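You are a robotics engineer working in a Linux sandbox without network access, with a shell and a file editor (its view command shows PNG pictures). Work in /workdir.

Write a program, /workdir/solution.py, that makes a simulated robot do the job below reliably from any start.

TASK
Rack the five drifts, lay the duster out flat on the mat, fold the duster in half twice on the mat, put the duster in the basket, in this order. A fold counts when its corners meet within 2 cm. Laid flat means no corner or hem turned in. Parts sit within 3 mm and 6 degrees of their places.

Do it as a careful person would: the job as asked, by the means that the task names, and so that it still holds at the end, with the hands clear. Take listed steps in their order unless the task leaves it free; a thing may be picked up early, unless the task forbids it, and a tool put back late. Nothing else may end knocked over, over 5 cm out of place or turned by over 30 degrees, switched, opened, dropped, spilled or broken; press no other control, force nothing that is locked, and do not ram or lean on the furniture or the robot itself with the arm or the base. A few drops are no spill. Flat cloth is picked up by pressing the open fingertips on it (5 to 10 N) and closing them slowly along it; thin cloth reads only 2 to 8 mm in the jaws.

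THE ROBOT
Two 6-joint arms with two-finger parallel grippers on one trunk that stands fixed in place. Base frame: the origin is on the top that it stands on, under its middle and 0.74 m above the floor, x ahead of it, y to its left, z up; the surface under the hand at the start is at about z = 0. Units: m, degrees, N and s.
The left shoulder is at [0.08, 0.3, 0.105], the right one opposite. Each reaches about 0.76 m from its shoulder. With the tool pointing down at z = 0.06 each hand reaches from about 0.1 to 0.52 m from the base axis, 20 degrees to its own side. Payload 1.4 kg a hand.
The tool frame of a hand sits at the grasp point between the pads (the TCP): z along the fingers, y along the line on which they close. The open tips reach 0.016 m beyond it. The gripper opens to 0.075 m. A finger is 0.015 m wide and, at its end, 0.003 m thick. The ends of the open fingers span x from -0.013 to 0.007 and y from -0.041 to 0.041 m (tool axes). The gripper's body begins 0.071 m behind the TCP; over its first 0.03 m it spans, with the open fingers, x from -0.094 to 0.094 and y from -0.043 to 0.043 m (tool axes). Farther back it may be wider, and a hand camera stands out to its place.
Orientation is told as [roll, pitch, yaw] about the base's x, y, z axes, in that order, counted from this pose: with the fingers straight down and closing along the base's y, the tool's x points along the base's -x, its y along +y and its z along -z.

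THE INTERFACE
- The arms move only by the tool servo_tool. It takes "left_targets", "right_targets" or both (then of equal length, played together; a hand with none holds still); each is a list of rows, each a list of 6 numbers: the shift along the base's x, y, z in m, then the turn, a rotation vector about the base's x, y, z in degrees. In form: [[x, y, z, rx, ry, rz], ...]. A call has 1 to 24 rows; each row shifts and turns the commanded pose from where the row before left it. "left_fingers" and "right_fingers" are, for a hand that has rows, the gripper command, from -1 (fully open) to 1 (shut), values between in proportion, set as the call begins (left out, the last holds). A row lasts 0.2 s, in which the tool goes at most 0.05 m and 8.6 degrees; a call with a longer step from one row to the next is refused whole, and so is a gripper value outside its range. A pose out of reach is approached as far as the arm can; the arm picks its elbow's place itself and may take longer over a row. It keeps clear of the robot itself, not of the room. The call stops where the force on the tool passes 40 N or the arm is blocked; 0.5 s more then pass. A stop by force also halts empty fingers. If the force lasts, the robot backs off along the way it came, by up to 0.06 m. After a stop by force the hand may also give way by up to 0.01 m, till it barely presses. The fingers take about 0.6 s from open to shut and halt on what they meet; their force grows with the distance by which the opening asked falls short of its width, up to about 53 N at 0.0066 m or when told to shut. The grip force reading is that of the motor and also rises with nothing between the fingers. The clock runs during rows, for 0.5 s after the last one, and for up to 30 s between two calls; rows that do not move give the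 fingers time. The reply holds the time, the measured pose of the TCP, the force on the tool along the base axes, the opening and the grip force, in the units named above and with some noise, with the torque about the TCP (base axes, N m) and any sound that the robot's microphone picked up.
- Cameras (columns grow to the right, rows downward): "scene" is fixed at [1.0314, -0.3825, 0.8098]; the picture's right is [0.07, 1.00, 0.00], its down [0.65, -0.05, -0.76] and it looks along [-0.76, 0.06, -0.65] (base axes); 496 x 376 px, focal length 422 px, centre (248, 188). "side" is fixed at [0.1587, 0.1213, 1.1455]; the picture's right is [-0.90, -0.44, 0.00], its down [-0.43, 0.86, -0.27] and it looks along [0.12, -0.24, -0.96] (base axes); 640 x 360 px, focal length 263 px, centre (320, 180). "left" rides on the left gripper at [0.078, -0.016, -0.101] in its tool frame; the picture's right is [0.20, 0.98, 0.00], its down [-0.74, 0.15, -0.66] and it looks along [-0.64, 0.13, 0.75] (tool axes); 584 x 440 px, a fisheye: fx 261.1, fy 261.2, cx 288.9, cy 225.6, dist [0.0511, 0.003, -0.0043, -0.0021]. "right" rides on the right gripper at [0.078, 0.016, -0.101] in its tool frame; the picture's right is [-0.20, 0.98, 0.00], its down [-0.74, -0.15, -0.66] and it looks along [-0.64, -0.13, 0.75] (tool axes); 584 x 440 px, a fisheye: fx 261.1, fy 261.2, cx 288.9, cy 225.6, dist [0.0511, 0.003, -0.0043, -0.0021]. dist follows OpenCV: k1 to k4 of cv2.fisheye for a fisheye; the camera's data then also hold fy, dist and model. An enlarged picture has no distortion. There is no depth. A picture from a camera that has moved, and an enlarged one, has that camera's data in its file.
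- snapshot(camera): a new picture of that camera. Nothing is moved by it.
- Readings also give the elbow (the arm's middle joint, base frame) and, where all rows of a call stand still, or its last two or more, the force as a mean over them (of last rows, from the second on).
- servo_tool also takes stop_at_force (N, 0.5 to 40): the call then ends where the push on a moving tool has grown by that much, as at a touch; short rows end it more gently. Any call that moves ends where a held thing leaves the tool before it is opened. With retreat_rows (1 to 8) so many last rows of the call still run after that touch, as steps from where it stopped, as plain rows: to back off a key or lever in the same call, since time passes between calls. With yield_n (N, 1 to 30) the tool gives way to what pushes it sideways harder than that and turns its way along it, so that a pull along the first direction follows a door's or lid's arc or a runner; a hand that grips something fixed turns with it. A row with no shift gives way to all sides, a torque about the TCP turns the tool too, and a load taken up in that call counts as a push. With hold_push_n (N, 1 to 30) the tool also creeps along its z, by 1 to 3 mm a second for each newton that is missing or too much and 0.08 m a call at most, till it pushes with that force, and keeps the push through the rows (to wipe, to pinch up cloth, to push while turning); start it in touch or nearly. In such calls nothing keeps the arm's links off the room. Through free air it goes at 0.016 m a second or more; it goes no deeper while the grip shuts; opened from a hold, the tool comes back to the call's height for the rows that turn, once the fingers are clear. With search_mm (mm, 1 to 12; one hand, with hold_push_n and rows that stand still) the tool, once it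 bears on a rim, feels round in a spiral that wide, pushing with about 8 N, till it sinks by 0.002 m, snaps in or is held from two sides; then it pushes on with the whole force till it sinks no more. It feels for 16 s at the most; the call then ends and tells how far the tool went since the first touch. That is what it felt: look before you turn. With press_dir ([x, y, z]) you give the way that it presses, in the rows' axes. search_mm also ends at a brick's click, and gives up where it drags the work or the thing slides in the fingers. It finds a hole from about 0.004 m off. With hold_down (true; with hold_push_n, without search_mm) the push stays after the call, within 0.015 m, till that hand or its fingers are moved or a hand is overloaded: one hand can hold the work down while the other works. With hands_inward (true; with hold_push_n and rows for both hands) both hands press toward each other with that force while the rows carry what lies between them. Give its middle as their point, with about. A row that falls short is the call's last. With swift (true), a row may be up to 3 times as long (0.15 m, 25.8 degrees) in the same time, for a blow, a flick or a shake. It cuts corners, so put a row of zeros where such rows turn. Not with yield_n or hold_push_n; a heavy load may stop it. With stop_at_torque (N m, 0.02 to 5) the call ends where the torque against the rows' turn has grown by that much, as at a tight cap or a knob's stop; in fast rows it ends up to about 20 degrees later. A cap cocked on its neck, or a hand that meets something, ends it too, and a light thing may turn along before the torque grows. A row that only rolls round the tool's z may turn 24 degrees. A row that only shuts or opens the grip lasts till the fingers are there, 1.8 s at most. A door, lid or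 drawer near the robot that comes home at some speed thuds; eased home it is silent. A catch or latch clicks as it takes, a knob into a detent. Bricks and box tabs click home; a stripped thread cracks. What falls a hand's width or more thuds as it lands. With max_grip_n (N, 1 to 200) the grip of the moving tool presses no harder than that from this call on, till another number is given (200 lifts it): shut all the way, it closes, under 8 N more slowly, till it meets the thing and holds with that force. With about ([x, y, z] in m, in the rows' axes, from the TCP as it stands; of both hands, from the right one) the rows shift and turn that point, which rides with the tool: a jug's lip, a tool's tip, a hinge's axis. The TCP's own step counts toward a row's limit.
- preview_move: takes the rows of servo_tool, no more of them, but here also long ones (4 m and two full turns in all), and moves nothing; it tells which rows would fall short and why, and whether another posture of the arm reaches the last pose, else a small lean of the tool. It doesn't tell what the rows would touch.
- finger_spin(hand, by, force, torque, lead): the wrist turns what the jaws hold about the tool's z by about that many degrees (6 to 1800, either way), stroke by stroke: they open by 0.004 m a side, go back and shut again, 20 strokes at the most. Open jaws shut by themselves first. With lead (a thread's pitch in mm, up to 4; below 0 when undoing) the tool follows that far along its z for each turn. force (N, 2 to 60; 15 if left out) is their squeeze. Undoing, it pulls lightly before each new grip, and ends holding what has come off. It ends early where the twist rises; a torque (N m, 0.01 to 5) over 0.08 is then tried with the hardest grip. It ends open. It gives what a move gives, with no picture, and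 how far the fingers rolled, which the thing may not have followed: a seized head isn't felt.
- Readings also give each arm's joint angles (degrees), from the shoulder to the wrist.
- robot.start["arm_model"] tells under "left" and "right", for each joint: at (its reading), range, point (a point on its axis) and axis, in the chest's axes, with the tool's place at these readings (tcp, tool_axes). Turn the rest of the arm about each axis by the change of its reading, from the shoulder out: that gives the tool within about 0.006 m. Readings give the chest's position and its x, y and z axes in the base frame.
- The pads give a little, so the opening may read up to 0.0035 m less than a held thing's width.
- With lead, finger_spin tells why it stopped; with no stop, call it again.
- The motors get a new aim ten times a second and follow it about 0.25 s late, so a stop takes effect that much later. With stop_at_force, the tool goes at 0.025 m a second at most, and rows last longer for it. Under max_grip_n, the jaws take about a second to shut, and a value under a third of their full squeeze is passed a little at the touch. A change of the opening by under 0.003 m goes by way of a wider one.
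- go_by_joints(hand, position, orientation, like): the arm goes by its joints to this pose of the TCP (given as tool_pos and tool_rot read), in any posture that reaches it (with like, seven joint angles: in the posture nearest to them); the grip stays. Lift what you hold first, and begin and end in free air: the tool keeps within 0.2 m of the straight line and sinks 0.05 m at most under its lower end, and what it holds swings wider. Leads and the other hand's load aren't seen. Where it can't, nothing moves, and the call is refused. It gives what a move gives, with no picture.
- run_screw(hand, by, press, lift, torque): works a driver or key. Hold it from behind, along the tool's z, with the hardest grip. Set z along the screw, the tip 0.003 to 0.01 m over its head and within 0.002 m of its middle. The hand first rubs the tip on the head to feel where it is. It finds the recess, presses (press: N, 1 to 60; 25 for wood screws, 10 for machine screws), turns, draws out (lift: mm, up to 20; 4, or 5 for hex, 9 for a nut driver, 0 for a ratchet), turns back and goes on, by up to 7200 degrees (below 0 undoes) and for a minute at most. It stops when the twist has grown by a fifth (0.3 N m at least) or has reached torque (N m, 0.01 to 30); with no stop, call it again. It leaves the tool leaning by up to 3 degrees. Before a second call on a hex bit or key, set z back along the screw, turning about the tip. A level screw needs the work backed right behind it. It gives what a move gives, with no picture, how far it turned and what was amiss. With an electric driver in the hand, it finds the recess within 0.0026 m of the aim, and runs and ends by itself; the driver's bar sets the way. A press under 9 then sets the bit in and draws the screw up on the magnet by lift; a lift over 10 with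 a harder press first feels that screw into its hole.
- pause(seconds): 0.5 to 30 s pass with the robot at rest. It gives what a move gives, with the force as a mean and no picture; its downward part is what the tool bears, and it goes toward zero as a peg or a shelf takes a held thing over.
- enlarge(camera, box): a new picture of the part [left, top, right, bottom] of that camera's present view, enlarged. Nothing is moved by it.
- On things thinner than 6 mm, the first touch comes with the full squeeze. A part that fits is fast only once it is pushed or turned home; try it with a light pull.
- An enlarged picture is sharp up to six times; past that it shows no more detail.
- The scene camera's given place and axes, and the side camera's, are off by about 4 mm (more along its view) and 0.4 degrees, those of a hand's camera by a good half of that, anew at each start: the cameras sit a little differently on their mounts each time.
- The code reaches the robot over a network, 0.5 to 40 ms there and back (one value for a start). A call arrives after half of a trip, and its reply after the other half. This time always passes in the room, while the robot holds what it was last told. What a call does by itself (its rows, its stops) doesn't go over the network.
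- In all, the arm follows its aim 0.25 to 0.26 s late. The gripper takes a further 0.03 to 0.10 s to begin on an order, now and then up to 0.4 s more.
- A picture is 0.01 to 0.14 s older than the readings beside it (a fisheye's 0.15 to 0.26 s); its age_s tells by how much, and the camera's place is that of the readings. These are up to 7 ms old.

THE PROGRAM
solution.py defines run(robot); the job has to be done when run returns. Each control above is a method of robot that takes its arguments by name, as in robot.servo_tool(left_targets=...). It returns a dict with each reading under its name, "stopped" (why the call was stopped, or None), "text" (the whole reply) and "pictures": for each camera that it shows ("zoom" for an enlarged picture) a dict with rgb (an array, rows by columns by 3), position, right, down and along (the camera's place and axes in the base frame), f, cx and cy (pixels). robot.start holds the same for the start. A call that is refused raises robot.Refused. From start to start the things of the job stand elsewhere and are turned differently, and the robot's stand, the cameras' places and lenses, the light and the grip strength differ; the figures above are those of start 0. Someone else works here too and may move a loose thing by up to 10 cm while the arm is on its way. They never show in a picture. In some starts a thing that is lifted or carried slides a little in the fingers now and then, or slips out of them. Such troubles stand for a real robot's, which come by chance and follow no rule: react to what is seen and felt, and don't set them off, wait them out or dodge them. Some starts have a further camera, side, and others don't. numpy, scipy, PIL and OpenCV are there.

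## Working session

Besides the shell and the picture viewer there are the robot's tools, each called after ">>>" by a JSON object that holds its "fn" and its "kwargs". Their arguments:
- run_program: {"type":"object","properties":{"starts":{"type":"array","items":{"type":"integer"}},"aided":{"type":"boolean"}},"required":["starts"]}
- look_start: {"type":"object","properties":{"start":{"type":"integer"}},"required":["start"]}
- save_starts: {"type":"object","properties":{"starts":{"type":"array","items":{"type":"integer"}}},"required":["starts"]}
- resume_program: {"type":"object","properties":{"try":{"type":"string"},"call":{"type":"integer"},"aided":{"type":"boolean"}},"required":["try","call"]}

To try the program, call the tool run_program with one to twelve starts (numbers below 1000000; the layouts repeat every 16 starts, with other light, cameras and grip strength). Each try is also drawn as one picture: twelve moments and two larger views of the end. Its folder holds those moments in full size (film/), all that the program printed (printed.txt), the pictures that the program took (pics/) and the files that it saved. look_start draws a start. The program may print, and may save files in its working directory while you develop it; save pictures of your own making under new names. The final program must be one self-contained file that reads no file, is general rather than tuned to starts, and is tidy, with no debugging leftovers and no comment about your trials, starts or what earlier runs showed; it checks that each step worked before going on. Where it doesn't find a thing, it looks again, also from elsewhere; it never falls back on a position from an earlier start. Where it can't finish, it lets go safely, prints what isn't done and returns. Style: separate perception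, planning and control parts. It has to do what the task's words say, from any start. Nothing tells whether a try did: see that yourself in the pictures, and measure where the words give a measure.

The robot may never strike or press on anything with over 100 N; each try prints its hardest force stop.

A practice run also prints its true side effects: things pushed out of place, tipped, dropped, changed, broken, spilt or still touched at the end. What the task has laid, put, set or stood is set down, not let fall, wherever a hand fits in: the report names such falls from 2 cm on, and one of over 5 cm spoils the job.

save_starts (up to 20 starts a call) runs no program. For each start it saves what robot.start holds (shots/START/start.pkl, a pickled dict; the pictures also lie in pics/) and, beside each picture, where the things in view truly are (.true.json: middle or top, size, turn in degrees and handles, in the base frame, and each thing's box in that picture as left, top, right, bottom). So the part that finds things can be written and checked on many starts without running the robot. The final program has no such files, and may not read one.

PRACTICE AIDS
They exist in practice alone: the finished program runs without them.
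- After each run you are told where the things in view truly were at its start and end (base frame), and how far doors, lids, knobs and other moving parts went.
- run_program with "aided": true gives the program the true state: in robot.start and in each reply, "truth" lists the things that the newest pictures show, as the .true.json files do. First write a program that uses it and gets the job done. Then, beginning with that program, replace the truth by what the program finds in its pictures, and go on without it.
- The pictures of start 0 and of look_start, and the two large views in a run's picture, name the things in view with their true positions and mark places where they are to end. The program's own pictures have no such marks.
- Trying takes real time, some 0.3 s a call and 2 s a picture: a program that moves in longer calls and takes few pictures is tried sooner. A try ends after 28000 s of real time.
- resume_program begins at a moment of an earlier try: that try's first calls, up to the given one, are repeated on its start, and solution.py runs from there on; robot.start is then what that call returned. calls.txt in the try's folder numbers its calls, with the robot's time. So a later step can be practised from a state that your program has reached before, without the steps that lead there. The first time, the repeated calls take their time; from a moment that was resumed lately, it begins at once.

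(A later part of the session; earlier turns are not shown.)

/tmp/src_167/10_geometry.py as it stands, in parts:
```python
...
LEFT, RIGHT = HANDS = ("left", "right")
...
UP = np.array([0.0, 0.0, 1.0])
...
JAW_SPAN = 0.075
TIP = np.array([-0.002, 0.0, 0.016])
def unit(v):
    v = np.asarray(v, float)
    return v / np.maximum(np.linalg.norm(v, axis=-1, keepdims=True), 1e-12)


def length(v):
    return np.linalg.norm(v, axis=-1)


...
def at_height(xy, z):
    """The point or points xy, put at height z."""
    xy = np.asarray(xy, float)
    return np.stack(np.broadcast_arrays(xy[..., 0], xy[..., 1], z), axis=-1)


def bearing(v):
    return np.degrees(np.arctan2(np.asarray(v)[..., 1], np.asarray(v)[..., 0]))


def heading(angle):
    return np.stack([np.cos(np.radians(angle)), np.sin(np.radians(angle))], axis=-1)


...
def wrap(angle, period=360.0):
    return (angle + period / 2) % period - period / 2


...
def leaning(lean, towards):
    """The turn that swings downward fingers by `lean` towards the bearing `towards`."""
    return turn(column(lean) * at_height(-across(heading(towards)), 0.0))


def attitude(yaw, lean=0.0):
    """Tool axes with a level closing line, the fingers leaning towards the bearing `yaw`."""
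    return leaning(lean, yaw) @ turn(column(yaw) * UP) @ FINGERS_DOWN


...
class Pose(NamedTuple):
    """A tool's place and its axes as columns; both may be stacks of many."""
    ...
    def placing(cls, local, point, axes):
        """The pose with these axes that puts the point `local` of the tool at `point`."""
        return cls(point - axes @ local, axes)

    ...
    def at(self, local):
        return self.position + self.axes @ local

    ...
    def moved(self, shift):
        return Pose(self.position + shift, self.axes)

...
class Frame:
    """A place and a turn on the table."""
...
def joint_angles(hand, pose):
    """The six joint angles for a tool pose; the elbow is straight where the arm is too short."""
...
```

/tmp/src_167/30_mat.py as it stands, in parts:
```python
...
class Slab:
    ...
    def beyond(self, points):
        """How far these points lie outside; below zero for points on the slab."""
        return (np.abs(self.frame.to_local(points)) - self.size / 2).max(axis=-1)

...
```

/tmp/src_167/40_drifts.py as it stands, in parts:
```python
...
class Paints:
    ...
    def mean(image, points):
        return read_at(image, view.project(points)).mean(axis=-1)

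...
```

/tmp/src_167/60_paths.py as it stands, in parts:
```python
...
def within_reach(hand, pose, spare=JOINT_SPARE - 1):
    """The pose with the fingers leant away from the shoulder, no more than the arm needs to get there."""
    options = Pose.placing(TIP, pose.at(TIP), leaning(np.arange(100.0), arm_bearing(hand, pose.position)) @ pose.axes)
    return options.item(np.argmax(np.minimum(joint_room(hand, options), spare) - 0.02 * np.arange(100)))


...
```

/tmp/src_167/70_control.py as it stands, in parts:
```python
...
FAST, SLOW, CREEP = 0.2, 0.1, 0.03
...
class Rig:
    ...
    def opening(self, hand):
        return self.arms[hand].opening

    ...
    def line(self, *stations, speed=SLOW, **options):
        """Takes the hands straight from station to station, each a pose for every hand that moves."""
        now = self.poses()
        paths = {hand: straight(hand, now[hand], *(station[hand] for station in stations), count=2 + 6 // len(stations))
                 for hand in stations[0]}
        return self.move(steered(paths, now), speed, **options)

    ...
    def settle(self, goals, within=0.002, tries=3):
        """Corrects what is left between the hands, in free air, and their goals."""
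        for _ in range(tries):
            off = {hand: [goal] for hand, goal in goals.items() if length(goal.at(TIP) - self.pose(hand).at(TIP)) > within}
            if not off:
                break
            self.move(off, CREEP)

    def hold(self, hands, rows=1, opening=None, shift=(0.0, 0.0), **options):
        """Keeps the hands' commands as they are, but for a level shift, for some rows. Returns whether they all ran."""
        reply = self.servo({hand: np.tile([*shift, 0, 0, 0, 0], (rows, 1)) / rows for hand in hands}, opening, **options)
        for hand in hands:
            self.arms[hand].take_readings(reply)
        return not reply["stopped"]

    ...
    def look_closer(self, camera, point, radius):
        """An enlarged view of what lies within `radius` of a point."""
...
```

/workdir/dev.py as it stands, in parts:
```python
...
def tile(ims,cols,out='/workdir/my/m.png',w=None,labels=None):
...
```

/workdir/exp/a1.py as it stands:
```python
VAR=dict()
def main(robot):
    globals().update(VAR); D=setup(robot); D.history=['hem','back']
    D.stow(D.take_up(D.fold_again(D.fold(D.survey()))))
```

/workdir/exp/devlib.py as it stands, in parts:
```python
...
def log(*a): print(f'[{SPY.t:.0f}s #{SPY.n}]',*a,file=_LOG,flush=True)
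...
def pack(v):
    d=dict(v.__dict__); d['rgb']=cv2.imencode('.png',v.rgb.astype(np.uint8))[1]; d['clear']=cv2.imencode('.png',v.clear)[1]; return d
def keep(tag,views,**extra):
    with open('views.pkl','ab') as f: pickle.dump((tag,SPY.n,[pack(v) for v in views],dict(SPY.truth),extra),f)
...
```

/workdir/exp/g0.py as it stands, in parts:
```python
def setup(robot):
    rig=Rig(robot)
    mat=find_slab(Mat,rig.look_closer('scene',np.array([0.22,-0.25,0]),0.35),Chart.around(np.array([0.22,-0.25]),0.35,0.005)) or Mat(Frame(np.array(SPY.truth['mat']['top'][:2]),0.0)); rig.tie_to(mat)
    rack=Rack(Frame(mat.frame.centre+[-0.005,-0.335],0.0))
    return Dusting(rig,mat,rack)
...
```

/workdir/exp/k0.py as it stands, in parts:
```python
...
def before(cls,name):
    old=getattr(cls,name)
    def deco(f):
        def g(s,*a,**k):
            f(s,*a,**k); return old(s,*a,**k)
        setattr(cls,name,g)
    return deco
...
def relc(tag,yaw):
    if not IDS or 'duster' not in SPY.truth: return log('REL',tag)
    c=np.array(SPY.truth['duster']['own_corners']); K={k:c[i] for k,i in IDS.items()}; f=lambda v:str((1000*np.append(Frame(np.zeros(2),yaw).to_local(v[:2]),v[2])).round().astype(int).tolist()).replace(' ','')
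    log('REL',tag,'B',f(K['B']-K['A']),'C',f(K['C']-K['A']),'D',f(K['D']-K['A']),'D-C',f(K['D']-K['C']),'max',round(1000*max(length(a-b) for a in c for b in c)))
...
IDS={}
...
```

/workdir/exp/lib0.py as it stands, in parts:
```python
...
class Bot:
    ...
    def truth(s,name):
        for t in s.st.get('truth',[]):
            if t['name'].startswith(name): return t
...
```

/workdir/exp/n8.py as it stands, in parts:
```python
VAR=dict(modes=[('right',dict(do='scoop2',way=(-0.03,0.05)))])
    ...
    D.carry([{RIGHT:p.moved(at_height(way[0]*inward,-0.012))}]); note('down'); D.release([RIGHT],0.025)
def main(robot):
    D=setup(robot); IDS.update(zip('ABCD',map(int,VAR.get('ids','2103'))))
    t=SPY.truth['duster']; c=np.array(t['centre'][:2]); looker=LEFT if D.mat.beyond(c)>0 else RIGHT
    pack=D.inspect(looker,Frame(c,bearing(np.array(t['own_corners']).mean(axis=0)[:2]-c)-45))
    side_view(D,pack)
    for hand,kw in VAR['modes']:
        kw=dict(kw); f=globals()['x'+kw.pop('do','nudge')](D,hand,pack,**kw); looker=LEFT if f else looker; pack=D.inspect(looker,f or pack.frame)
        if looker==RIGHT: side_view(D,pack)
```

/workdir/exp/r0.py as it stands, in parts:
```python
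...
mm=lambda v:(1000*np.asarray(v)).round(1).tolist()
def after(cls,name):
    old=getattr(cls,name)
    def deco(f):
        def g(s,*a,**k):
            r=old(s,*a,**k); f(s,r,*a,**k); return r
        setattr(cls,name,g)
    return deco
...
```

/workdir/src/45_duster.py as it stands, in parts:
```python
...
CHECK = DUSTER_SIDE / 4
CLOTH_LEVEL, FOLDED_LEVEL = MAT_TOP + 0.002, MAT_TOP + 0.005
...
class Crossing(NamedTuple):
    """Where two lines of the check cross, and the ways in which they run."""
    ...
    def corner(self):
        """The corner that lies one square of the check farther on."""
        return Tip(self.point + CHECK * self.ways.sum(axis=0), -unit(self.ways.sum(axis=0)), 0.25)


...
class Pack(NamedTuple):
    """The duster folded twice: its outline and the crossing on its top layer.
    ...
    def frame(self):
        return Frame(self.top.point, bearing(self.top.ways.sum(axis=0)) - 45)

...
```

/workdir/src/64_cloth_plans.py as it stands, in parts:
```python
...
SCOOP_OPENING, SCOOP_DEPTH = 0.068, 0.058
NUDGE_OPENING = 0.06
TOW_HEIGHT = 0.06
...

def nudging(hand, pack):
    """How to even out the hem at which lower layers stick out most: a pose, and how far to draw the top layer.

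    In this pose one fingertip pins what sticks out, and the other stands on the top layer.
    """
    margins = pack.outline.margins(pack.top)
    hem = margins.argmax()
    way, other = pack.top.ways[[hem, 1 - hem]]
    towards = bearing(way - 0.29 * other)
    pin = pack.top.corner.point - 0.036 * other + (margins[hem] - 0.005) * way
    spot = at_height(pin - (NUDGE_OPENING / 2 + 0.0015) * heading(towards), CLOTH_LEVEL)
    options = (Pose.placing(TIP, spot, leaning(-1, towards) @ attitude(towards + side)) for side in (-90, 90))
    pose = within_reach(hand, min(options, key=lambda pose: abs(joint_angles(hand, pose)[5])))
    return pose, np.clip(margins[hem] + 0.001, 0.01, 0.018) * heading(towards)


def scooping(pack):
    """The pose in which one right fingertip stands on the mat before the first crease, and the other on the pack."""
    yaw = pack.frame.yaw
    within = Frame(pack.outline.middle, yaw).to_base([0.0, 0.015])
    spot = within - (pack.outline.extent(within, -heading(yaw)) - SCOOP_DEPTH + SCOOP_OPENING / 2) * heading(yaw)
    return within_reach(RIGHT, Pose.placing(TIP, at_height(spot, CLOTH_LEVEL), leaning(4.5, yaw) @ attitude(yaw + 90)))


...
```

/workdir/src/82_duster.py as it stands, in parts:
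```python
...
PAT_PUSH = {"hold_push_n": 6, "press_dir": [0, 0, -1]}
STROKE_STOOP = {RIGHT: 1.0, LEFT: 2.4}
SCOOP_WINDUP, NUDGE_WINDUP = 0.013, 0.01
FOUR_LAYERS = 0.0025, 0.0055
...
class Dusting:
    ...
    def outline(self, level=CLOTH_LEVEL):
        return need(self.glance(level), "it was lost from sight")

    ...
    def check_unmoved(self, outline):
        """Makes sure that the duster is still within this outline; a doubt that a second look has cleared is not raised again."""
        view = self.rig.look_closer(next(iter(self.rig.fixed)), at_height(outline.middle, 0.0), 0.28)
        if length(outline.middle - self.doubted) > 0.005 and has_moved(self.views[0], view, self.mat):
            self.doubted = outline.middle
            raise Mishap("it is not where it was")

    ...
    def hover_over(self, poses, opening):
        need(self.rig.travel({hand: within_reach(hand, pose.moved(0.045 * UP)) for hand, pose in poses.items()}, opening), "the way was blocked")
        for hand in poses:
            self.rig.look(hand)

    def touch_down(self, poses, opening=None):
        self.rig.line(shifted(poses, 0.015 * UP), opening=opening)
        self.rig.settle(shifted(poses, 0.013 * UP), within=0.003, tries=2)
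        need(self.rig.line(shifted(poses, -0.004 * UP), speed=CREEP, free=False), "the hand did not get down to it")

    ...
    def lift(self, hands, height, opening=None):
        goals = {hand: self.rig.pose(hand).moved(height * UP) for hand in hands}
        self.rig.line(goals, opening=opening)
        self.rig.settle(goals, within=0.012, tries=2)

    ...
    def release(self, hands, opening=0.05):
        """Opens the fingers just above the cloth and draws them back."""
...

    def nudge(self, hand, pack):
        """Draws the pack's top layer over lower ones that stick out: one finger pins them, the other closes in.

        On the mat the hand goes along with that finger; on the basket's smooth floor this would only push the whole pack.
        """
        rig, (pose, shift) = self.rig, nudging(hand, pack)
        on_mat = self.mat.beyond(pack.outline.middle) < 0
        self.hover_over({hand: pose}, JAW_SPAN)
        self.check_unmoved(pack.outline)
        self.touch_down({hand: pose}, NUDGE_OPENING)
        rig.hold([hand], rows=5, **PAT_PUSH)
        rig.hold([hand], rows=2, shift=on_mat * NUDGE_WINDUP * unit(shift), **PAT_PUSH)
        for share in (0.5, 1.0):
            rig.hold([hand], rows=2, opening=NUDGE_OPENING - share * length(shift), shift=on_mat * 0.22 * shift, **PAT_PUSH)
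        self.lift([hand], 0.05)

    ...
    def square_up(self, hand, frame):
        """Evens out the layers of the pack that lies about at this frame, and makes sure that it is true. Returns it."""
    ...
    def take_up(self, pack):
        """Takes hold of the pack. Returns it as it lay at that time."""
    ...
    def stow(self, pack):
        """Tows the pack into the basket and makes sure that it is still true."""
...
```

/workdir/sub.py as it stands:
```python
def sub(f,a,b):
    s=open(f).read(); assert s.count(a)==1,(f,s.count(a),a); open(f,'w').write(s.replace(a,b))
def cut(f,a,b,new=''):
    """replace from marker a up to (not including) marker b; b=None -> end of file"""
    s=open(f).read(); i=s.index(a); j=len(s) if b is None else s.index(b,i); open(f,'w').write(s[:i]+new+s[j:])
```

View /workdir/my/m.png

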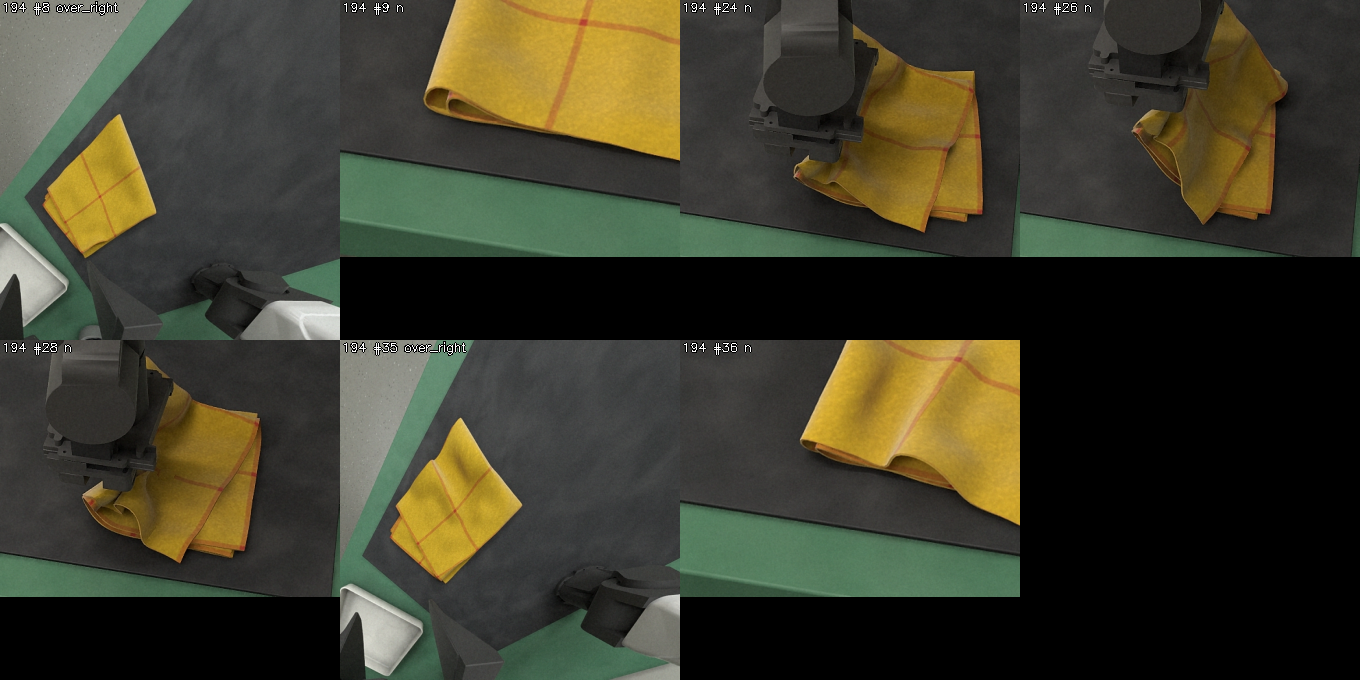

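```bash
cd /workdir; python3 - <<'E'
s=open('exp/n8.py').read()
s=s.replace("def main","""def xpull(D,hand,pack,back=(0.04,0.022),opening=0.04,way=95,dist=0.026,rise=0.008,turn=0,push=8):
    rig=D.rig; a,b=pack.top.ways; spot=pack.top.corner.point-back[0]*a-back[1]*b; P={"hold_push_n":push,"press_dir":[0,0,-1]}
    options=(Pose.placing(TIP,at_height(spot,CLOTH_LEVEL),attitude(bearing(a)+turn+s)) for s in (-90,90))
    pose=within_reach(hand,min(options,key=lambda pose:abs(joint_angles(hand,pose)[5])))
    def note(tag): keep('n',[rig.look_closer('scene',at_height(pack.outline.middle,0.02),0.12)]); relc(f'{tag} {rig.opening(hand)} {mm(rig.pose(hand).at(TIP))}',pack.frame.yaw)
    D.hover_over({hand:pose},JAW_SPAN); D.touch_down({hand:pose},opening); rig.hold([hand],rows=5,**P); rig.hold([hand],rows=6,opening=0.0,**P); note('shut')
    p=rig.pose(hand).moved(rise*UP); rig.line({hand:p},speed=CREEP); rig.settle({hand:p},tries=1)
    p=p.moved(at_height(dist*heading(pack.frame.yaw+way),0.0)); rig.line({hand:p},speed=CREEP); rig.settle({hand:p},tries=2); note('pulled')
    D.release([hand],0.02)
def main""")
open('exp/n8.py','w').write(s)
E
./var n8 "modes=[('right',dict(do='pull'))]"
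```

```text
(no output)
```

>>> {"fn": "resume_program", "kwargs": {"try": "162_start194", "call": 407, "aided": true}}

```text
start 194: the program ran to its end; ended at 552 s after 31 calls; force stops 0; side effects: none; picture: runs/169_start194/film.png
truly, at the start (base frame, m): red bearing drift middle [0.355, -0.641, 0.025], turned 169.0 degrees; purple bearing drift middle [0.279, -0.804, 0.025], turned -100.0 degrees; blue bearing drift middle [0.417, -0.64, 0.025], turned -56.0 degrees; green bearing drift middle [0.401, -0.736, 0.025], turned -115.0 degrees; orange bearing drift middle [0.352, -0.593, 0.025], turned -52.0 degrees; duster middle [0.257, -0.333, 0.027], its own corners [[0.227, -0.379, 0.005], [0.162, -0.323, 0.005], [0.284, -0.336, 0.065], [0.33, -0.383, 0.004]], 20% lying open; mat top [0.22, -0.3, 0.003], turned 90.0 degrees; cloth basket top [0.294, 0.088, 0.004], turned 102.0 degrees; basket middle [0.294, 0.088, 0.02], turned 102.0 degrees; clipboard middle [-0.105, -0.72, 0.009], turned 176.0 degrees
truly, at the end (base frame, m): red bearing drift middle [0.227, -0.683, 0.033], turned 155.0 degrees; purple bearing drift middle [0.227, -0.635, 0.033], turned -94.0 degrees; blue bearing drift middle [0.227, -0.587, 0.033], turned -73.0 degrees; green bearing drift middle [0.175, -0.663, 0.033], turned -140.0 degrees; orange bearing drift middle [0.175, -0.607, 0.033], turned -53.0 degrees; duster middle [0.33, -0.17, 0.009], its own corners [[0.391, -0.075, 0.019], [0.401, -0.113, 0.004], [0.398, -0.111, 0.004], [0.403, -0.102, 0.005]], 28% lying open; mat top [0.22, -0.3, 0.003], turned 90.0 degrees; cloth basket top [0.294, 0.088, 0.004], turned 102.0 degrees; basket middle [0.294, 0.088, 0.02], turned 102.0 degrees
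real 50 cpu 3
```

```bash
cd /workdir; ./rl 3 400
```

```text
10:59:24
#8] mat gap 33 sb 11 B [1,-2,1] C [-8,11,2] D [10,-13,0] D-C [18,-25,-2] max 31
#17] shut 0.0037 [371.8, -152.8, 10.4] B [2,-4,3] C [-7,4,11] D [-1,-16,6] D-C [6,-20,-5] max 21
#23] pulled 0.0037 [369.9, -127.2, 16.5] B [3,-2,1] C [-10,27,15] D [-10,10,3] D-C [0,-17,-12] max 35
#30] mat gap 48 sb 6 B [3,-1,0] C [-14,34,15] D [3,10,1] D-C [17,-24,-14] max 42
#31] SAY real 50 cpu 3
```

View /workdir/my/m.png

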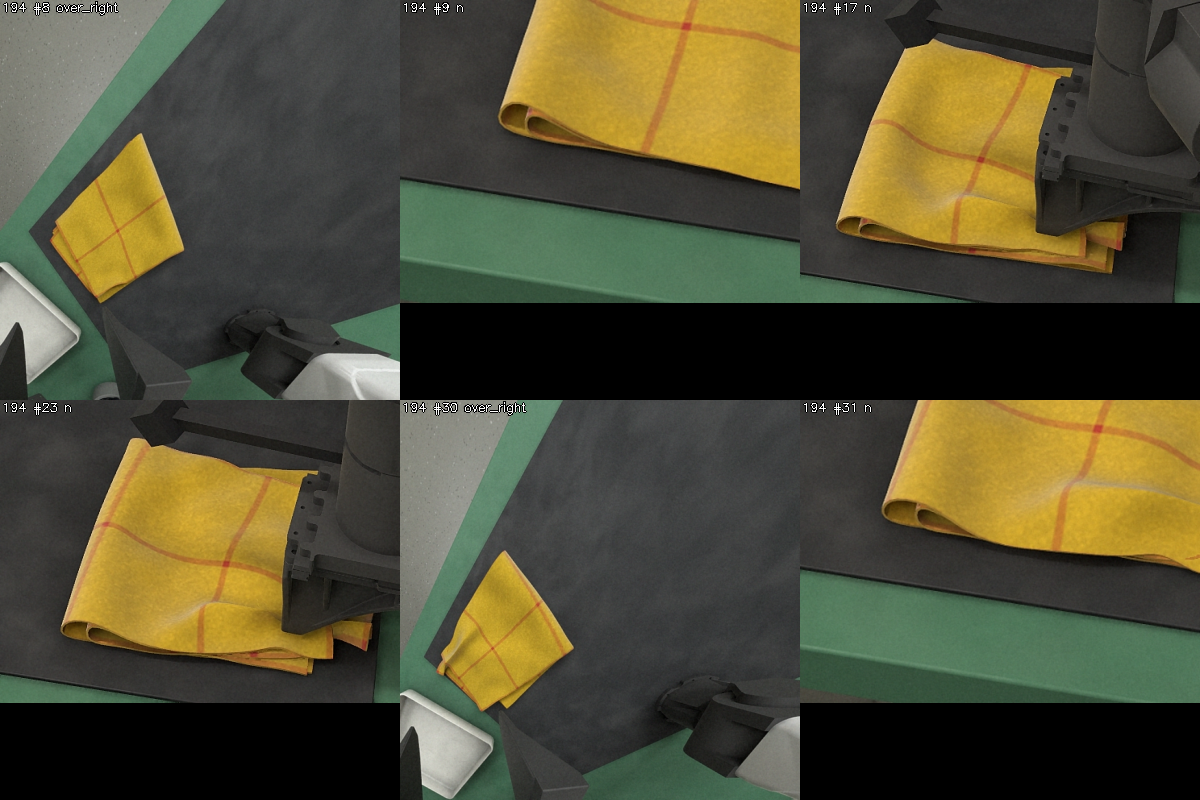

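```bash
cd /workdir; ./var n8 "modes=[('right',dict(mix=0.6,close=0.026,back=0.05,lean=l,push=4,share=0.3)) for l in (-5,-3.5,-2)]"
```

```text
(no output)
```

>>> {"fn": "resume_program", "kwargs": {"try": "162_start194", "call": 407, "aided": true}}

```text
start 194: the program ran to its end; ended at 588 s after 69 calls; force stops 0; side effects: none; picture: runs/170_start194/film.png
truly, at the start (base frame, m): red bearing drift middle [0.355, -0.641, 0.025], turned 169.0 degrees; purple bearing drift middle [0.279, -0.804, 0.025], turned -100.0 degrees; blue bearing drift middle [0.417, -0.64, 0.025], turned -56.0 degrees; green bearing drift middle [0.401, -0.736, 0.025], turned -115.0 degrees; orange bearing drift middle [0.352, -0.593, 0.025], turned -52.0 degrees; duster middle [0.257, -0.333, 0.027], its own corners [[0.227, -0.379, 0.005], [0.162, -0.323, 0.005], [0.284, -0.336, 0.065], [0.33, -0.383, 0.004]], 20% lying open; mat top [0.22, -0.3, 0.003], turned 90.0 degrees; cloth basket top [0.294, 0.088, 0.004], turned 102.0 degrees; basket middle [0.294, 0.088, 0.02], turned 102.0 degrees; clipboard middle [-0.105, -0.72, 0.009], turned 176.0 degrees
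truly, at the end (base frame, m): red bearing drift middle [0.227, -0.683, 0.033], turned 155.0 degrees; purple bearing drift middle [0.227, -0.635, 0.033], turned -94.0 degrees; blue bearing drift middle [0.227, -0.587, 0.033], turned -73.0 degrees; green bearing drift middle [0.175, -0.663, 0.033], turned -140.0 degrees; orange bearing drift middle [0.175, -0.607, 0.033], turned -53.0 degrees; duster middle [0.324, -0.176, 0.008], its own corners [[0.394, -0.096, 0.004], [0.4, -0.112, 0.005], [0.397, -0.111, 0.004], [0.392, -0.091, 0.012]], 27% lying open; mat top [0.22, -0.3, 0.003], turned 90.0 degrees; cloth basket top [0.294, 0.088, 0.004], turned 102.0 degrees; basket middle [0.294, 0.088, 0.02], turned 102.0 degrees
real 81 cpu 5
```

```bash
cd /workdir; ./rl 4 400
```

```text
11:01:21
#8] mat gap 33 sb 11 B [1,-2,1] C [-8,11,2] D [10,-13,0] D-C [18,-25,-2] max 31
#9] nudge right [0.0, 24.1] [30.0, 30.0, 91.0, 60.0, 95.0, 2.0]
#15] down 0 F [0.6, 0.2, 9.2] tilt -4.5 B [1,-3,1] C [-8,10,0] D [9,-12,0] D-C [17,-23,0] max 28
#18] step 12 F [-0.2, -1.4, 1.9] tilt -4.1 B [1,0,2] C [-8,13,1] D [1,1,3] D-C [9,-12,2] max 16
#20] step 19 F [0.3, -0.6, 2.9] tilt -4.2 B [1,-2,2] C [-9,13,1] D [-8,9,7] D-C [1,-4,6] max 18
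#26] mat gap 9 sb 0 B [1,-1,1] C [-7,14,0] D [-3,8,3] D-C [4,-6,3] max 17
#27] nudge right [0.7, 6.5] [30.0, 27.0, 94.0, 58.0, 93.0, -2.0]
#35] down 0 F [0.1, -1.3, 8.6] tilt -4.1 B [2,-2,1] C [-5,13,0] D [1,5,3] D-C [6,-8,3] max 17
#38] step 15 F [0.3, -1.0, 1.5] tilt -3.4 B [2,-2,1] C [-5,14,1] D [-2,11,2] D-C [3,-3,1] max 17
#40] step 22 F [1.8, -1.3, 4.6] tilt -3.4 B [2,-1,1] C [-7,15,2] D [-5,13,2] D-C [2,-2,0] max 18
#46] mat gap 18 sb 0 B [2,-2,1] C [-6,15,0] D [-3,11,2] D-C [3,-4,2] max 19
#47] nudge right [1.3, 4.2] [30.0, 28.0, 94.0, 58.0, 92.0, -2.0]
#55] down 0 F [0.4, -0.5, 9.0] tilt -2.3 B [3,-1,1] C [-2,15,0] D [3,10,1] D-C [5,-5,1] max 17
#58] step 8 F [1.7, -3.3, 6.5] tilt -2.8 B [3,-1,1] C [-3,15,3] D [-5,13,15] D-C [-2,-2,12] max 21
#60] step 19 F [0.5, -0.7, 2.9] tilt -2.4 B [3,-1,1] C [-3,13,0] D [-11,18,21] D-C [-8,5,21] max 31
#68] mat gap 4 sb 1 B [3,-1,1] C [-2,15,0] D [-4,20,8] D-C [-2,5,8] max 24
#69] SAY real 81 cpu 5
```

```bash
cd /workdir; ./var n8 "modes=[('right',dict(mix=0.6,close=0.026,back=0.05,lean=-5,push=4,share=0.3)),('right',dict(do='stow')),('left',dict(mix=0.3,close=0.016,back=0.045,lean=-5,push=4,share=0.25,windup=0.004))]"
```

```text
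(no output)
```

>>> {"fn": "resume_program", "kwargs": {"try": "162_start194", "call": 407, "aided": true}}

```text
start 194: the program ran to its end; ended at 561 s after 43 calls; force stops 0; side effects: duster is still touched; picture: runs/171_start194/film.png
truly, at the start (base frame, m): red bearing drift middle [0.355, -0.641, 0.025], turned 169.0 degrees; purple bearing drift middle [0.279, -0.804, 0.025], turned -100.0 degrees; blue bearing drift middle [0.417, -0.64, 0.025], turned -56.0 degrees; green bearing drift middle [0.401, -0.736, 0.025], turned -115.0 degrees; orange bearing drift middle [0.352, -0.593, 0.025], turned -52.0 degrees; duster middle [0.257, -0.333, 0.027], its own corners [[0.227, -0.379, 0.005], [0.162, -0.323, 0.005], [0.284, -0.336, 0.065], [0.33, -0.383, 0.004]], 20% lying open; mat top [0.22, -0.3, 0.003], turned 90.0 degrees; cloth basket top [0.294, 0.088, 0.004], turned 102.0 degrees; basket middle [0.294, 0.088, 0.02], turned 102.0 degrees; clipboard middle [-0.105, -0.72, 0.009], turned 176.0 degrees
truly, at the end (base frame, m): red bearing drift middle [0.227, -0.683, 0.033], turned 155.0 degrees; purple bearing drift middle [0.227, -0.635, 0.033], turned -94.0 degrees; blue bearing drift middle [0.227, -0.587, 0.033], turned -73.0 degrees; green bearing drift middle [0.175, -0.663, 0.033], turned -140.0 degrees; orange bearing drift middle [0.175, -0.607, 0.033], turned -53.0 degrees; duster middle [0.334, -0.178, 0.023], its own corners [[0.4, -0.098, 0.008], [0.404, -0.112, 0.004], [0.398, -0.11, 0.004], [0.394, -0.113, 0.009]], 21% lying open; mat top [0.22, -0.3, 0.003], turned 90.0 degrees; cloth basket top [0.294, 0.088, 0.004], turned 102.0 degrees; basket middle [0.294, 0.088, 0.02], turned 102.0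 degrees
CRASH Mishap('the fingers did not take its four layers') [('xstow', 2694), ('g', 2521), ('scoop', 2338), ('need', 1942)]
real 65 cpu 3
```

```bash
cd /workdir; ./rl 5 340
```

```text
11:03:00
#8] mat gap 31 sb 11 B [1,-2,1] C [-8,12,2] D [10,-13,0] D-C [18,-25,-2] max 31
#9] nudge right [0.0, 23.7] [30.0, 30.0, 91.0, 60.0, 95.0, 2.0]
#15] down 0 F [0.5, -0.1, 7.7] tilt -4.8 B [1,-3,1] C [-8,11,0] D [8,-13,0] D-C [15,-23,0] max 28
#18] step 10 F [-0.6, -1.7, 4.0] tilt -4.5 B [1,-1,1] C [-9,12,0] D [3,-2,3] D-C [12,-14,3] max 19
#20] step 17 F [0.4, -2.2, 3.5] tilt -4.8 B [1,-1,1] C [-10,14,5] D [-4,8,6] D-C [5,-7,1] max 19
#26] mat gap 14 sb 2 B [0,-1,1] C [-8,14,5] D [-3,5,3] D-C [5,-9,-2] max 17
#43] Traceback (most recent call last):
#43] SAY CRASH Mishap('the fingers did not take its four layers') [('xstow', 2694), ('g', 2521), ('scoop', 2338), ('need', 1942)]
#43] SAY real 65 cpu 3
```

View /workdir/my/m.png

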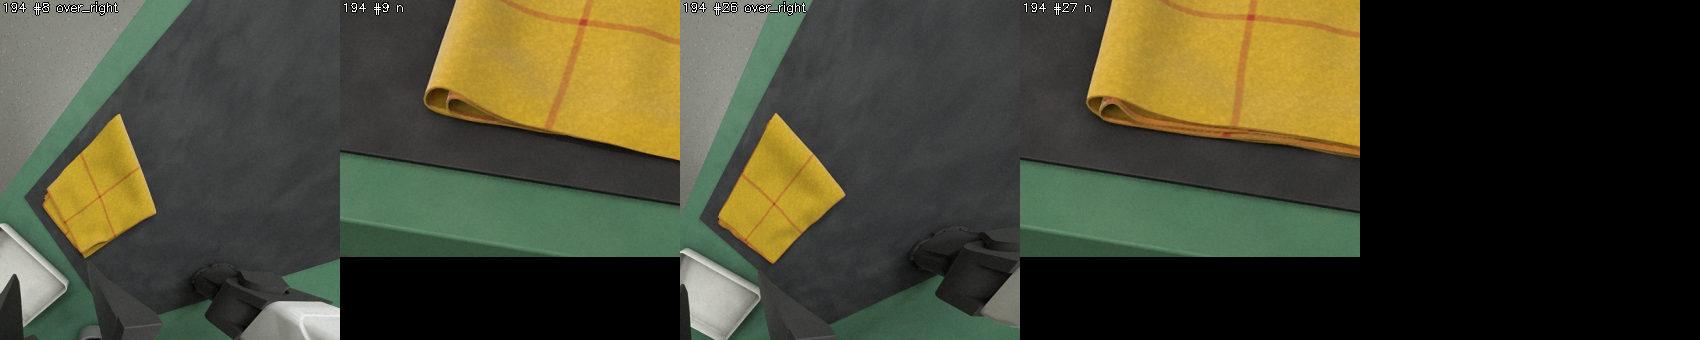

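```bash
cd /workdir; grep -E "shut|press|down" runs/171_start194/log.txt | tail -6; for r in runs/15[58]_* runs/162_*; do grep -B3 -E "REL scooped|four layers" $r/log.txt | grep -E "shut" | sed "s|^|${r:5} |"; done; ls runs/171_start194 runs/171_start194/film; python3 -c "
from dev import *
import glob
f=sorted(glob.glob('runs/171_start194/film/*'))
tile([cv2.imread(x)[:,:,::-1] for x in f[-2:]],2,w=800)"
```

```text
[533s #16]   press {'right': ([369.7, -135.1, 11.7], 6.8, -4.8)}
[552s #35]   press {'right': ([260.0, -178.6, 10.6], 11.2, -4.4)}
[553s #36]   press {'right': ([261.3, -179.7, 9.6], 8.6, -3.1)}
[556s #40]   down {'right': ([285.6, -179.8, 9.4], -4.7)}
[558s #41]   press {'right': ([285.6, -179.7, 9.3], 10.6, -4.6)}
[561s #43]   shut {'right': (0.0062, 21.7)}
155_start167 [678s #476]   shut {'right': (0.0059, 33.1)}
155_start168 [762s #523]   shut {'right': (0.0037, 53.8)}
155_start169 [723s #575]   shut {'right': (0.0042, 54.5)}
155_start170 [684s #517]   shut {'right': (0.0038, 52.5)}
155_start171 [740s #549]   shut {'right': (0.0041, 51.0)}
155_start174 [564s #426]   shut {'right': (0.0038, 59.0)}
155_start176 [498s #365]   shut {'right': (0.0042, 52.6)}
155_start177 [646s #487]   shut {'right': (0.004, 53.1)}
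158_start180 [1018s #711]   shut {'right': (0.0038, 58.8)}
158_start182 [644s #499]   shut {'right': (0.0078, 32.5)}
158_start182 [687s #532]   shut {'right': (0.0047, 55.3)}
158_start183 [640s #461]   shut {'right': (0.0042, 51.7)}
158_start184 [602s #438]   shut {'right': (0.0048, 54.4)}
158_start190 [494s #388]   shut {'right': (0.0037, 58.5)}
158_start191 [624s #450]   shut {'right': (0.0038, 51.3)}
162_start193 [941s #676]   shut {'right': (0.0064, 30.5)}
162_start193 [1005s #724]   shut {'right': (0.0062, 23.5)}
162_start193 [1070s #772]   shut {'right': (0.0035, 53.2)}
162_start195 [730s #523]   shut {'right': (0.0044, 58.0)}
162_start201 [516s #392]   shut {'right': (0.0083, 35.6)}
162_start201 [604s #459]   shut {'right': (0.0039, 54.8)}
162_start202 [652s #534]   shut {'right': (0.004, 52.0)}
runs/171_start194:
calls.txt
film
film.png
log.txt
pics
printed.txt
solution.py
views.pkl

runs/171_start194/film:
00_520s.png
01_520s.png
02_520s.png
03_520s.png
04_532s.png
05_532s.png
06_534s.png
07_534s.png
08_535s.png
09_535s.png
10_561s.png
11_561s.png
```

View /workdir/my/m.png

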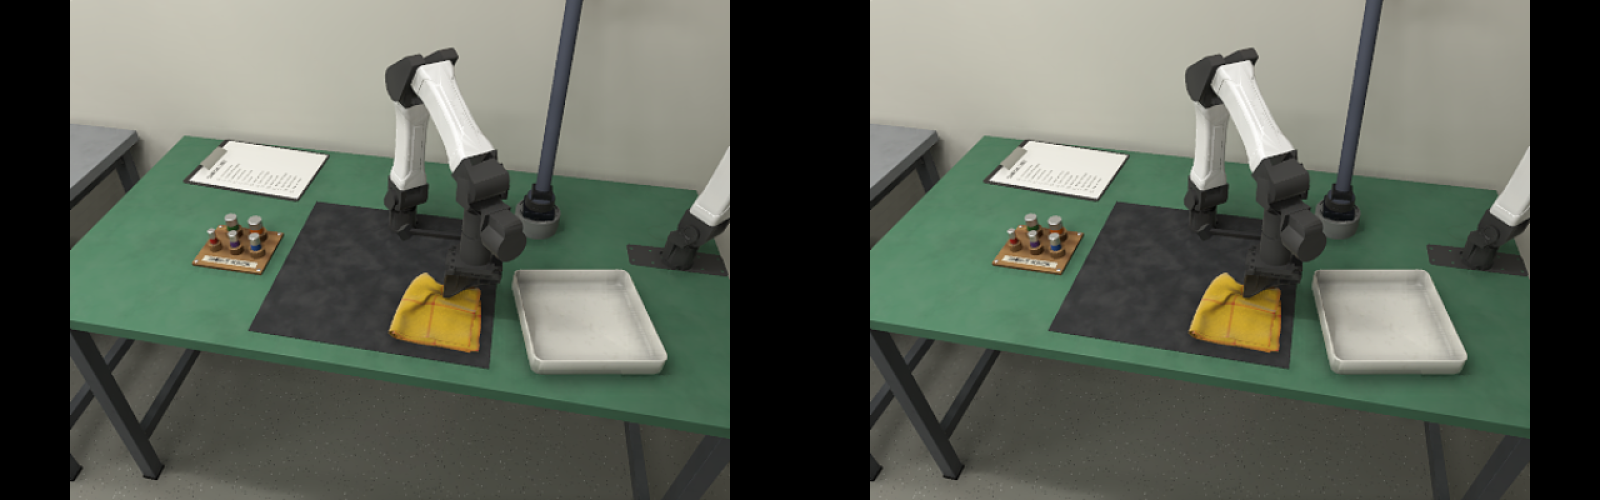

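```bash
cd /workdir; python3 - <<'E'
from sub import *
f='src/64_cloth_plans.py'
cut(f,'def nudging','def scooping','''def nudging(hand, pack):
    """How to even out the hem at which lower layers stick out most: a pose, and how far to draw the top layer.

    In this pose one fingertip pins what sticks out. The other just brushes the top layer; pressed on it, it would take two along.
    """
    margins, corners = pack.outline.margins(pack.top), pack.corners
    hem = margins.argmax()
    way, other = pack.top.ways[[hem, 1 - hem]]
    slant = np.clip(-corners[corners[:, hem].argmax(), 1 - hem] / margins[hem], 0.1, 0.6)
    towards = bearing(way - slant * other)
    pin = pack.top.corner.point - (0.035 + 0.025 * slant) * other + (margins[hem] - 0.005) * way
    spot = at_height(pin - (NUDGE_OPENING / 2 + 0.0015) * heading(towards), CLOTH_LEVEL)
    options = (Pose.placing(TIP, spot, leaning(-NUDGE_LEAN, towards) @ attitude(towards + side)) for side in (-90, 90))
    pose = within_reach(hand, min(options, key=lambda pose: abs(joint_angles(hand, pose)[5])))
    return pose, np.clip(margins[hem] + 0.004, 0.014, 0.028) * heading(towards)


''')
sub(f,'NUDGE_OPENING = 0.06','NUDGE_OPENING, NUDGE_LEAN = 0.06, 4.7')
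f='src/82_duster.py'
cut(f,'    def nudge','    def scoop','''    def nudge(self, hand, pack):
        """Draws the pack's top layer over lower ones that stick out: one finger stays put and pins them, the other closes in."""
        rig, (pose, shift) = self.rig, nudging(hand, pack)
        self.hover_over({hand: pose}, JAW_SPAN)
        self.check_unmoved(pack.outline)
        self.touch_down({hand: pose}, NUDGE_OPENING)
        rig.hold([hand], rows=5, **NUDGE_PUSH)
        rig.hold([hand], rows=2, shift=NUDGE_WINDUP[hand] * unit(shift), **NUDGE_PUSH)
        for share in (0.5, 1.0):
            rig.hold([hand], rows=2, opening=NUDGE_OPENING - share * length(shift), shift=0.27 * shift, **NUDGE_PUSH)
        self.lift([hand], 0.05)

''')
sub(f,'SCOOP_WINDUP, NUDGE_WINDUP = 0.013, 0.01','SCOOP_WINDUP, NUDGE_WINDUP = 0.013, {RIGHT: 0.009, LEFT: 0.005}')
sub(f,'STROKE_STOOP = {','NUDGE_PUSH = {"hold_push_n": 4, "press_dir": [0, 0, -1]}\nSTROKE_STOOP = {')
open('exp/k0.py','a').write('''
NUDGING=[0]
@before(Dusting,'nudge')
def _(s,hand,pack): NUDGING[:]=[1,None,nudging(hand,pack)[1],pack.frame.yaw,[]]
@after(Rig,'hold')
def _(s,r,hands,*a,**k):
    if NUDGING[0]:
        h=list(hands)[0]; p=s.pose(h).at(TIP)[:2]
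        if NUDGING[1] is None: NUDGING[1]=p
        NUDGING[4].append(f"{1000*(p-NUDGING[1])@unit(NUDGING[2]):.0f}/{np.degrees(s.pose(h).axes[2,1]):.1f}/{SPY.last[h+'_wrist_force'][2]:.0f}")
@after(Dusting,'nudge')
def _(s,r,hand,pack): NUDGING[0]=0; log('REL  nudge m',mm(pack.outline.margins(pack.top)),'dir',round(wrap(bearing(NUDGING[2])-NUDGING[3])),*NUDGING[4])
''')
open('exp/n9.py','w').write('''VAR=dict()
def main(robot):
    D=setup(robot); IDS.update(zip('ABCD',map(int,VAR.get('ids','2103'))))
    t=SPY.truth['duster']; c=np.array(t['centre'][:2]); looker=LEFT if D.mat.beyond(c)>0 else RIGHT
    globals().update(VAR)
    pack=D.square_up(looker,Frame(c,bearing(np.array(t['own_corners']).mean(axis=0)[:2]-c)-45))
    if looker==RIGHT: D.stow(D.take_up(pack))
''')
E
./var n9 "CLOSE_GAP=0.0145"
```

```text
(no output)
```

>>> {"fn": "resume_program", "kwargs": {"try": "171_start194", "call": 26, "aided": true}}

```text
start 194: the program ran to its end; ended at 75 s after 38 calls; force stops 0; side effects: none; picture: runs/172_start194/film.png
truly, at the start (base frame, m): red bearing drift middle [0.355, -0.641, 0.025], turned 169.0 degrees; purple bearing drift middle [0.279, -0.804, 0.025], turned -100.0 degrees; blue bearing drift middle [0.417, -0.64, 0.025], turned -56.0 degrees; green bearing drift middle [0.401, -0.736, 0.025], turned -115.0 degrees; orange bearing drift middle [0.352, -0.593, 0.025], turned -52.0 degrees; duster middle [0.257, -0.333, 0.027], its own corners [[0.227, -0.379, 0.005], [0.162, -0.323, 0.005], [0.284, -0.336, 0.065], [0.33, -0.383, 0.004]], 20% lying open; mat top [0.22, -0.3, 0.003], turned 90.0 degrees; cloth basket top [0.294, 0.088, 0.004], turned 102.0 degrees; basket middle [0.294, 0.088, 0.02], turned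 102.0 degrees; clipboard middle [-0.105, -0.72, 0.009], turned 176.0 degrees
truly, at the end (base frame, m): red bearing drift middle [0.355, -0.641, 0.025], turned 169.0 degrees; purple bearing drift middle [0.279, -0.804, 0.025], turned -100.0 degrees; blue bearing drift middle [0.417, -0.64, 0.025], turned -56.0 degrees; green bearing drift middle [0.401, -0.736, 0.025], turned -115.0 degrees; orange bearing drift middle [0.174, -0.596, 0.04], turned -54.0 degrees; duster middle [0.298, 0.096, 0.02], its own corners [[0.371, 0.004, 0.005], [0.301, -0.022, 0.005], [0.295, 0.108, 0.057], [0.368, 0.075, 0.006]], 23% lying open; mat top [0.22, -0.3, 0.003], turned 90.0 degrees; cloth basket top [0.294, 0.088, 0.004], turned 102.0 degrees; basket middle [0.294, 0.088, 0.02], turned 102.0 degrees
CRASH Mishap('its corners do not meet') [('stow', 2440), ('square_up', 2419), ('insist', 2132), ('need', 1943)]
real 96 cpu 4
```

```bash
cd /workdir; ./rl 5 340; grep shut runs/172*/log.txt
```

```text
11:06:02
#9] mat gap 0 sb -40 B [86,-87,-60] C [71,-3,-60] D [-6,66,-61] D-C [-77,68,-1] max 178
#26] scooped 0.0051 B [85,-87,-64] C [63,-19,-64] D [-34,55,-64] D-C [-97,74,0] max 185
#38] basket gap inf sb -36 B [107,74,-52] C [47,120,-52] D [-11,79,-51] D-C [-58,-40,1] max 140
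#38] Traceback (most recent call last):
#38] SAY CRASH Mishap('its corners do not meet') [('stow', 2440), ('square_up', 2419), ('insist', 2132), ('need', 1943)]
#38] SAY real 96 cpu 4
[55s #25]   shut {'right': (0.0051, 37.9)}
```

>>> {"fn": "resume_program", "kwargs": {"try": "171_start194", "call": 433, "aided": true}}

```text
start 194: the program ran to its end; ended at 648 s after 87 calls; force stops 0; side effects: none; picture: runs/173_start194/film.png
truly, at the start (base frame, m): red bearing drift middle [0.355, -0.641, 0.025], turned 169.0 degrees; purple bearing drift middle [0.279, -0.804, 0.025], turned -100.0 degrees; blue bearing drift middle [0.417, -0.64, 0.025], turned -56.0 degrees; green bearing drift middle [0.401, -0.736, 0.025], turned -115.0 degrees; orange bearing drift middle [0.352, -0.593, 0.025], turned -52.0 degrees; duster middle [0.257, -0.333, 0.027], its own corners [[0.227, -0.379, 0.005], [0.162, -0.323, 0.005], [0.284, -0.336, 0.065], [0.33, -0.383, 0.004]], 20% lying open; mat top [0.22, -0.3, 0.003], turned 90.0 degrees; cloth basket top [0.294, 0.088, 0.004], turned 102.0 degrees; basket middle [0.294, 0.088, 0.02], turned 102.0 degrees; clipboard middle [-0.105, -0.72, 0.009], turned 176.0 degrees
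truly, at the end (base frame, m): red bearing drift middle [0.227, -0.683, 0.033], turned 155.0 degrees; purple bearing drift middle [0.227, -0.635, 0.033], turned -94.0 degrees; blue bearing drift middle [0.227, -0.587, 0.033], turned -73.0 degrees; green bearing drift middle [0.175, -0.663, 0.033], turned -140.0 degrees; orange bearing drift middle [0.175, -0.607, 0.033], turned -53.0 degrees; duster middle [0.325, -0.179, 0.008], its own corners [[0.396, -0.097, 0.004], [0.404, -0.113, 0.004], [0.398, -0.111, 0.004], [0.391, -0.104, 0.007]], 26% lying open; mat top [0.22, -0.3, 0.003], turned 90.0 degrees; cloth basket top [0.294, 0.088, 0.004], turned 102.0 degrees; basket middle [0.294, 0.088, 0.02], turned 102.0 degrees
CRASH Mishap('its corners do not meet') [('take_up', 2430), ('square_up', 2419), ('insist', 2132), ('need', 1943)]
real 139 cpu 7
```

```bash
cd /workdir; ./rl 5 340; grep shut runs/173*/log.txt
```

```text
11:09:16
#8] mat gap 12 sb 1 B [0,-1,1] C [-8,14,5] D [-3,5,3] D-C [5,-9,-2] max 17
#22] SAY The duster: the fingers did not take its four layers.
#40] mat gap 20 sb -4 B [7,-2,0] C [0,14,2] D [-7,2,5] D-C [-7,-12,3] max 18
#50]  nudge m [4.7, 12.5] dir 98 0/-4.0/8 2/-4.0/5 6/-4.0/4 10/-4.2/6
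#55] mat gap 20 sb -4 B [6,-2,0] C [-2,14,0] D [-5,6,3] D-C [-3,-8,3] max 18
#67]  nudge m [6.0, 9.5] dir 115 0/-4.8/10 2/-4.7/7 5/-4.7/5 9/-4.9/3
#72] mat gap 22 sb -5 B [6,-2,0] C [-2,14,0] D [-6,7,3] D-C [-4,-7,3] max 18
#82]  nudge m [6.0, 9.0] dir 113 0/-4.2/9 2/-4.2/6 7/-3.7/2 9/-3.8/4
#87] mat gap 20 sb -4 B [6,-2,0] C [-2,14,0] D [-7,7,3] D-C [-5,-7,3] max 18
#87] Traceback (most recent call last):
#87] SAY CRASH Mishap('its corners do not meet') [('take_up', 2430), ('square_up', 2419), ('insist', 2132), ('need', 1943)]
#87] SAY real 139 cpu 7
[562s #22]   shut {'right': (0.007, 25.1)}
```

```bash
cd /workdir; cat > exp/o1.py <<'E'
VAR=dict()
def main(robot):
    D=setup(robot); IDS.update(zip('ABCD',map(int,VAR.get('ids','2103')))); D.holding={RIGHT}
    c=np.array(SPY.truth['duster']['own_corners']).mean(axis=0)[:2]
    D.stow(Pack(None,Crossing(c-CHECK,np.eye(2))))
E
./var o1 ""
```

```text
(no output)
```

>>> {"fn": "resume_program", "kwargs": {"try": "171_start194", "call": 450, "aided": true}}

```text
start 194: the program ran to its end; ended at 630 s after 51 calls; force stops 0; side effects: none; picture: runs/174_start194/film.png
truly, at the start (base frame, m): red bearing drift middle [0.355, -0.641, 0.025], turned 169.0 degrees; purple bearing drift middle [0.279, -0.804, 0.025], turned -100.0 degrees; blue bearing drift middle [0.417, -0.64, 0.025], turned -56.0 degrees; green bearing drift middle [0.401, -0.736, 0.025], turned -115.0 degrees; orange bearing drift middle [0.352, -0.593, 0.025], turned -52.0 degrees; duster middle [0.257, -0.333, 0.027], its own corners [[0.227, -0.379, 0.005], [0.162, -0.323, 0.005], [0.284, -0.336, 0.065], [0.33, -0.383, 0.004]], 20% lying open; mat top [0.22, -0.3, 0.003], turned 90.0 degrees; cloth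 basket top [0.294, 0.088, 0.004], turned 102.0 degrees; basket middle [0.294, 0.088, 0.02], turned 102.0 degrees; clipboard middle [-0.105, -0.72, 0.009], turned 176.0 degrees
truly, at the end (base frame, m): red bearing drift middle [0.227, -0.683, 0.033], turned 155.0 degrees; purple bearing drift middle [0.227, -0.635, 0.033], turned -94.0 degrees; blue bearing drift middle [0.227, -0.587, 0.033], turned -73.0 degrees; green bearing drift middle [0.175, -0.663, 0.033], turned -140.0 degrees; orange bearing drift middle [0.175, -0.607, 0.033], turned -53.0 degrees; duster middle [0.292, 0.107, 0.01], its own corners [[0.394, 0.062, 0.006], [0.383, 0.056, 0.006], [0.384, 0.058, 0.005], [0.375, 0.07, 0.011]], 25% lying open; mat top [0.22, -0.3, 0.003], turned 90.0 degrees; cloth basket top [0.294, 0.088, 0.004], turned 102.0 degrees; basket middle [0.294, 0.088, 0.02], turned 102.0 degrees
real 85 cpu 5
```

```bash
cd /workdir; ./rl 4 400
```

```text
11:12:08
#15] basket gap 22 sb -18 B [2,-2,1] C [0,10,3] D [-18,-8,6] D-C [-18,-19,3] max 26
#29]  nudge m [7.8, 22.7] dir 93 0/-4.6/8 1/-4.6/6 8/-4.4/6 14/-4.6/5
#34] basket gap 18 sb -10 B [1,-1,1] C [-2,10,1] D [-16,-7,6] D-C [-13,-17,5] max 22
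#46]  nudge m [6.4, 19.6] dir 93 0/-4.9/6 1/-4.9/5 6/-4.7/5 13/-4.7/5
#51] basket gap 17 sb -13 B [2,-2,1] C [-1,11,1] D [-14,-5,6] D-C [-14,-16,5] max 21
#51] SAY real 85 cpu 5
```

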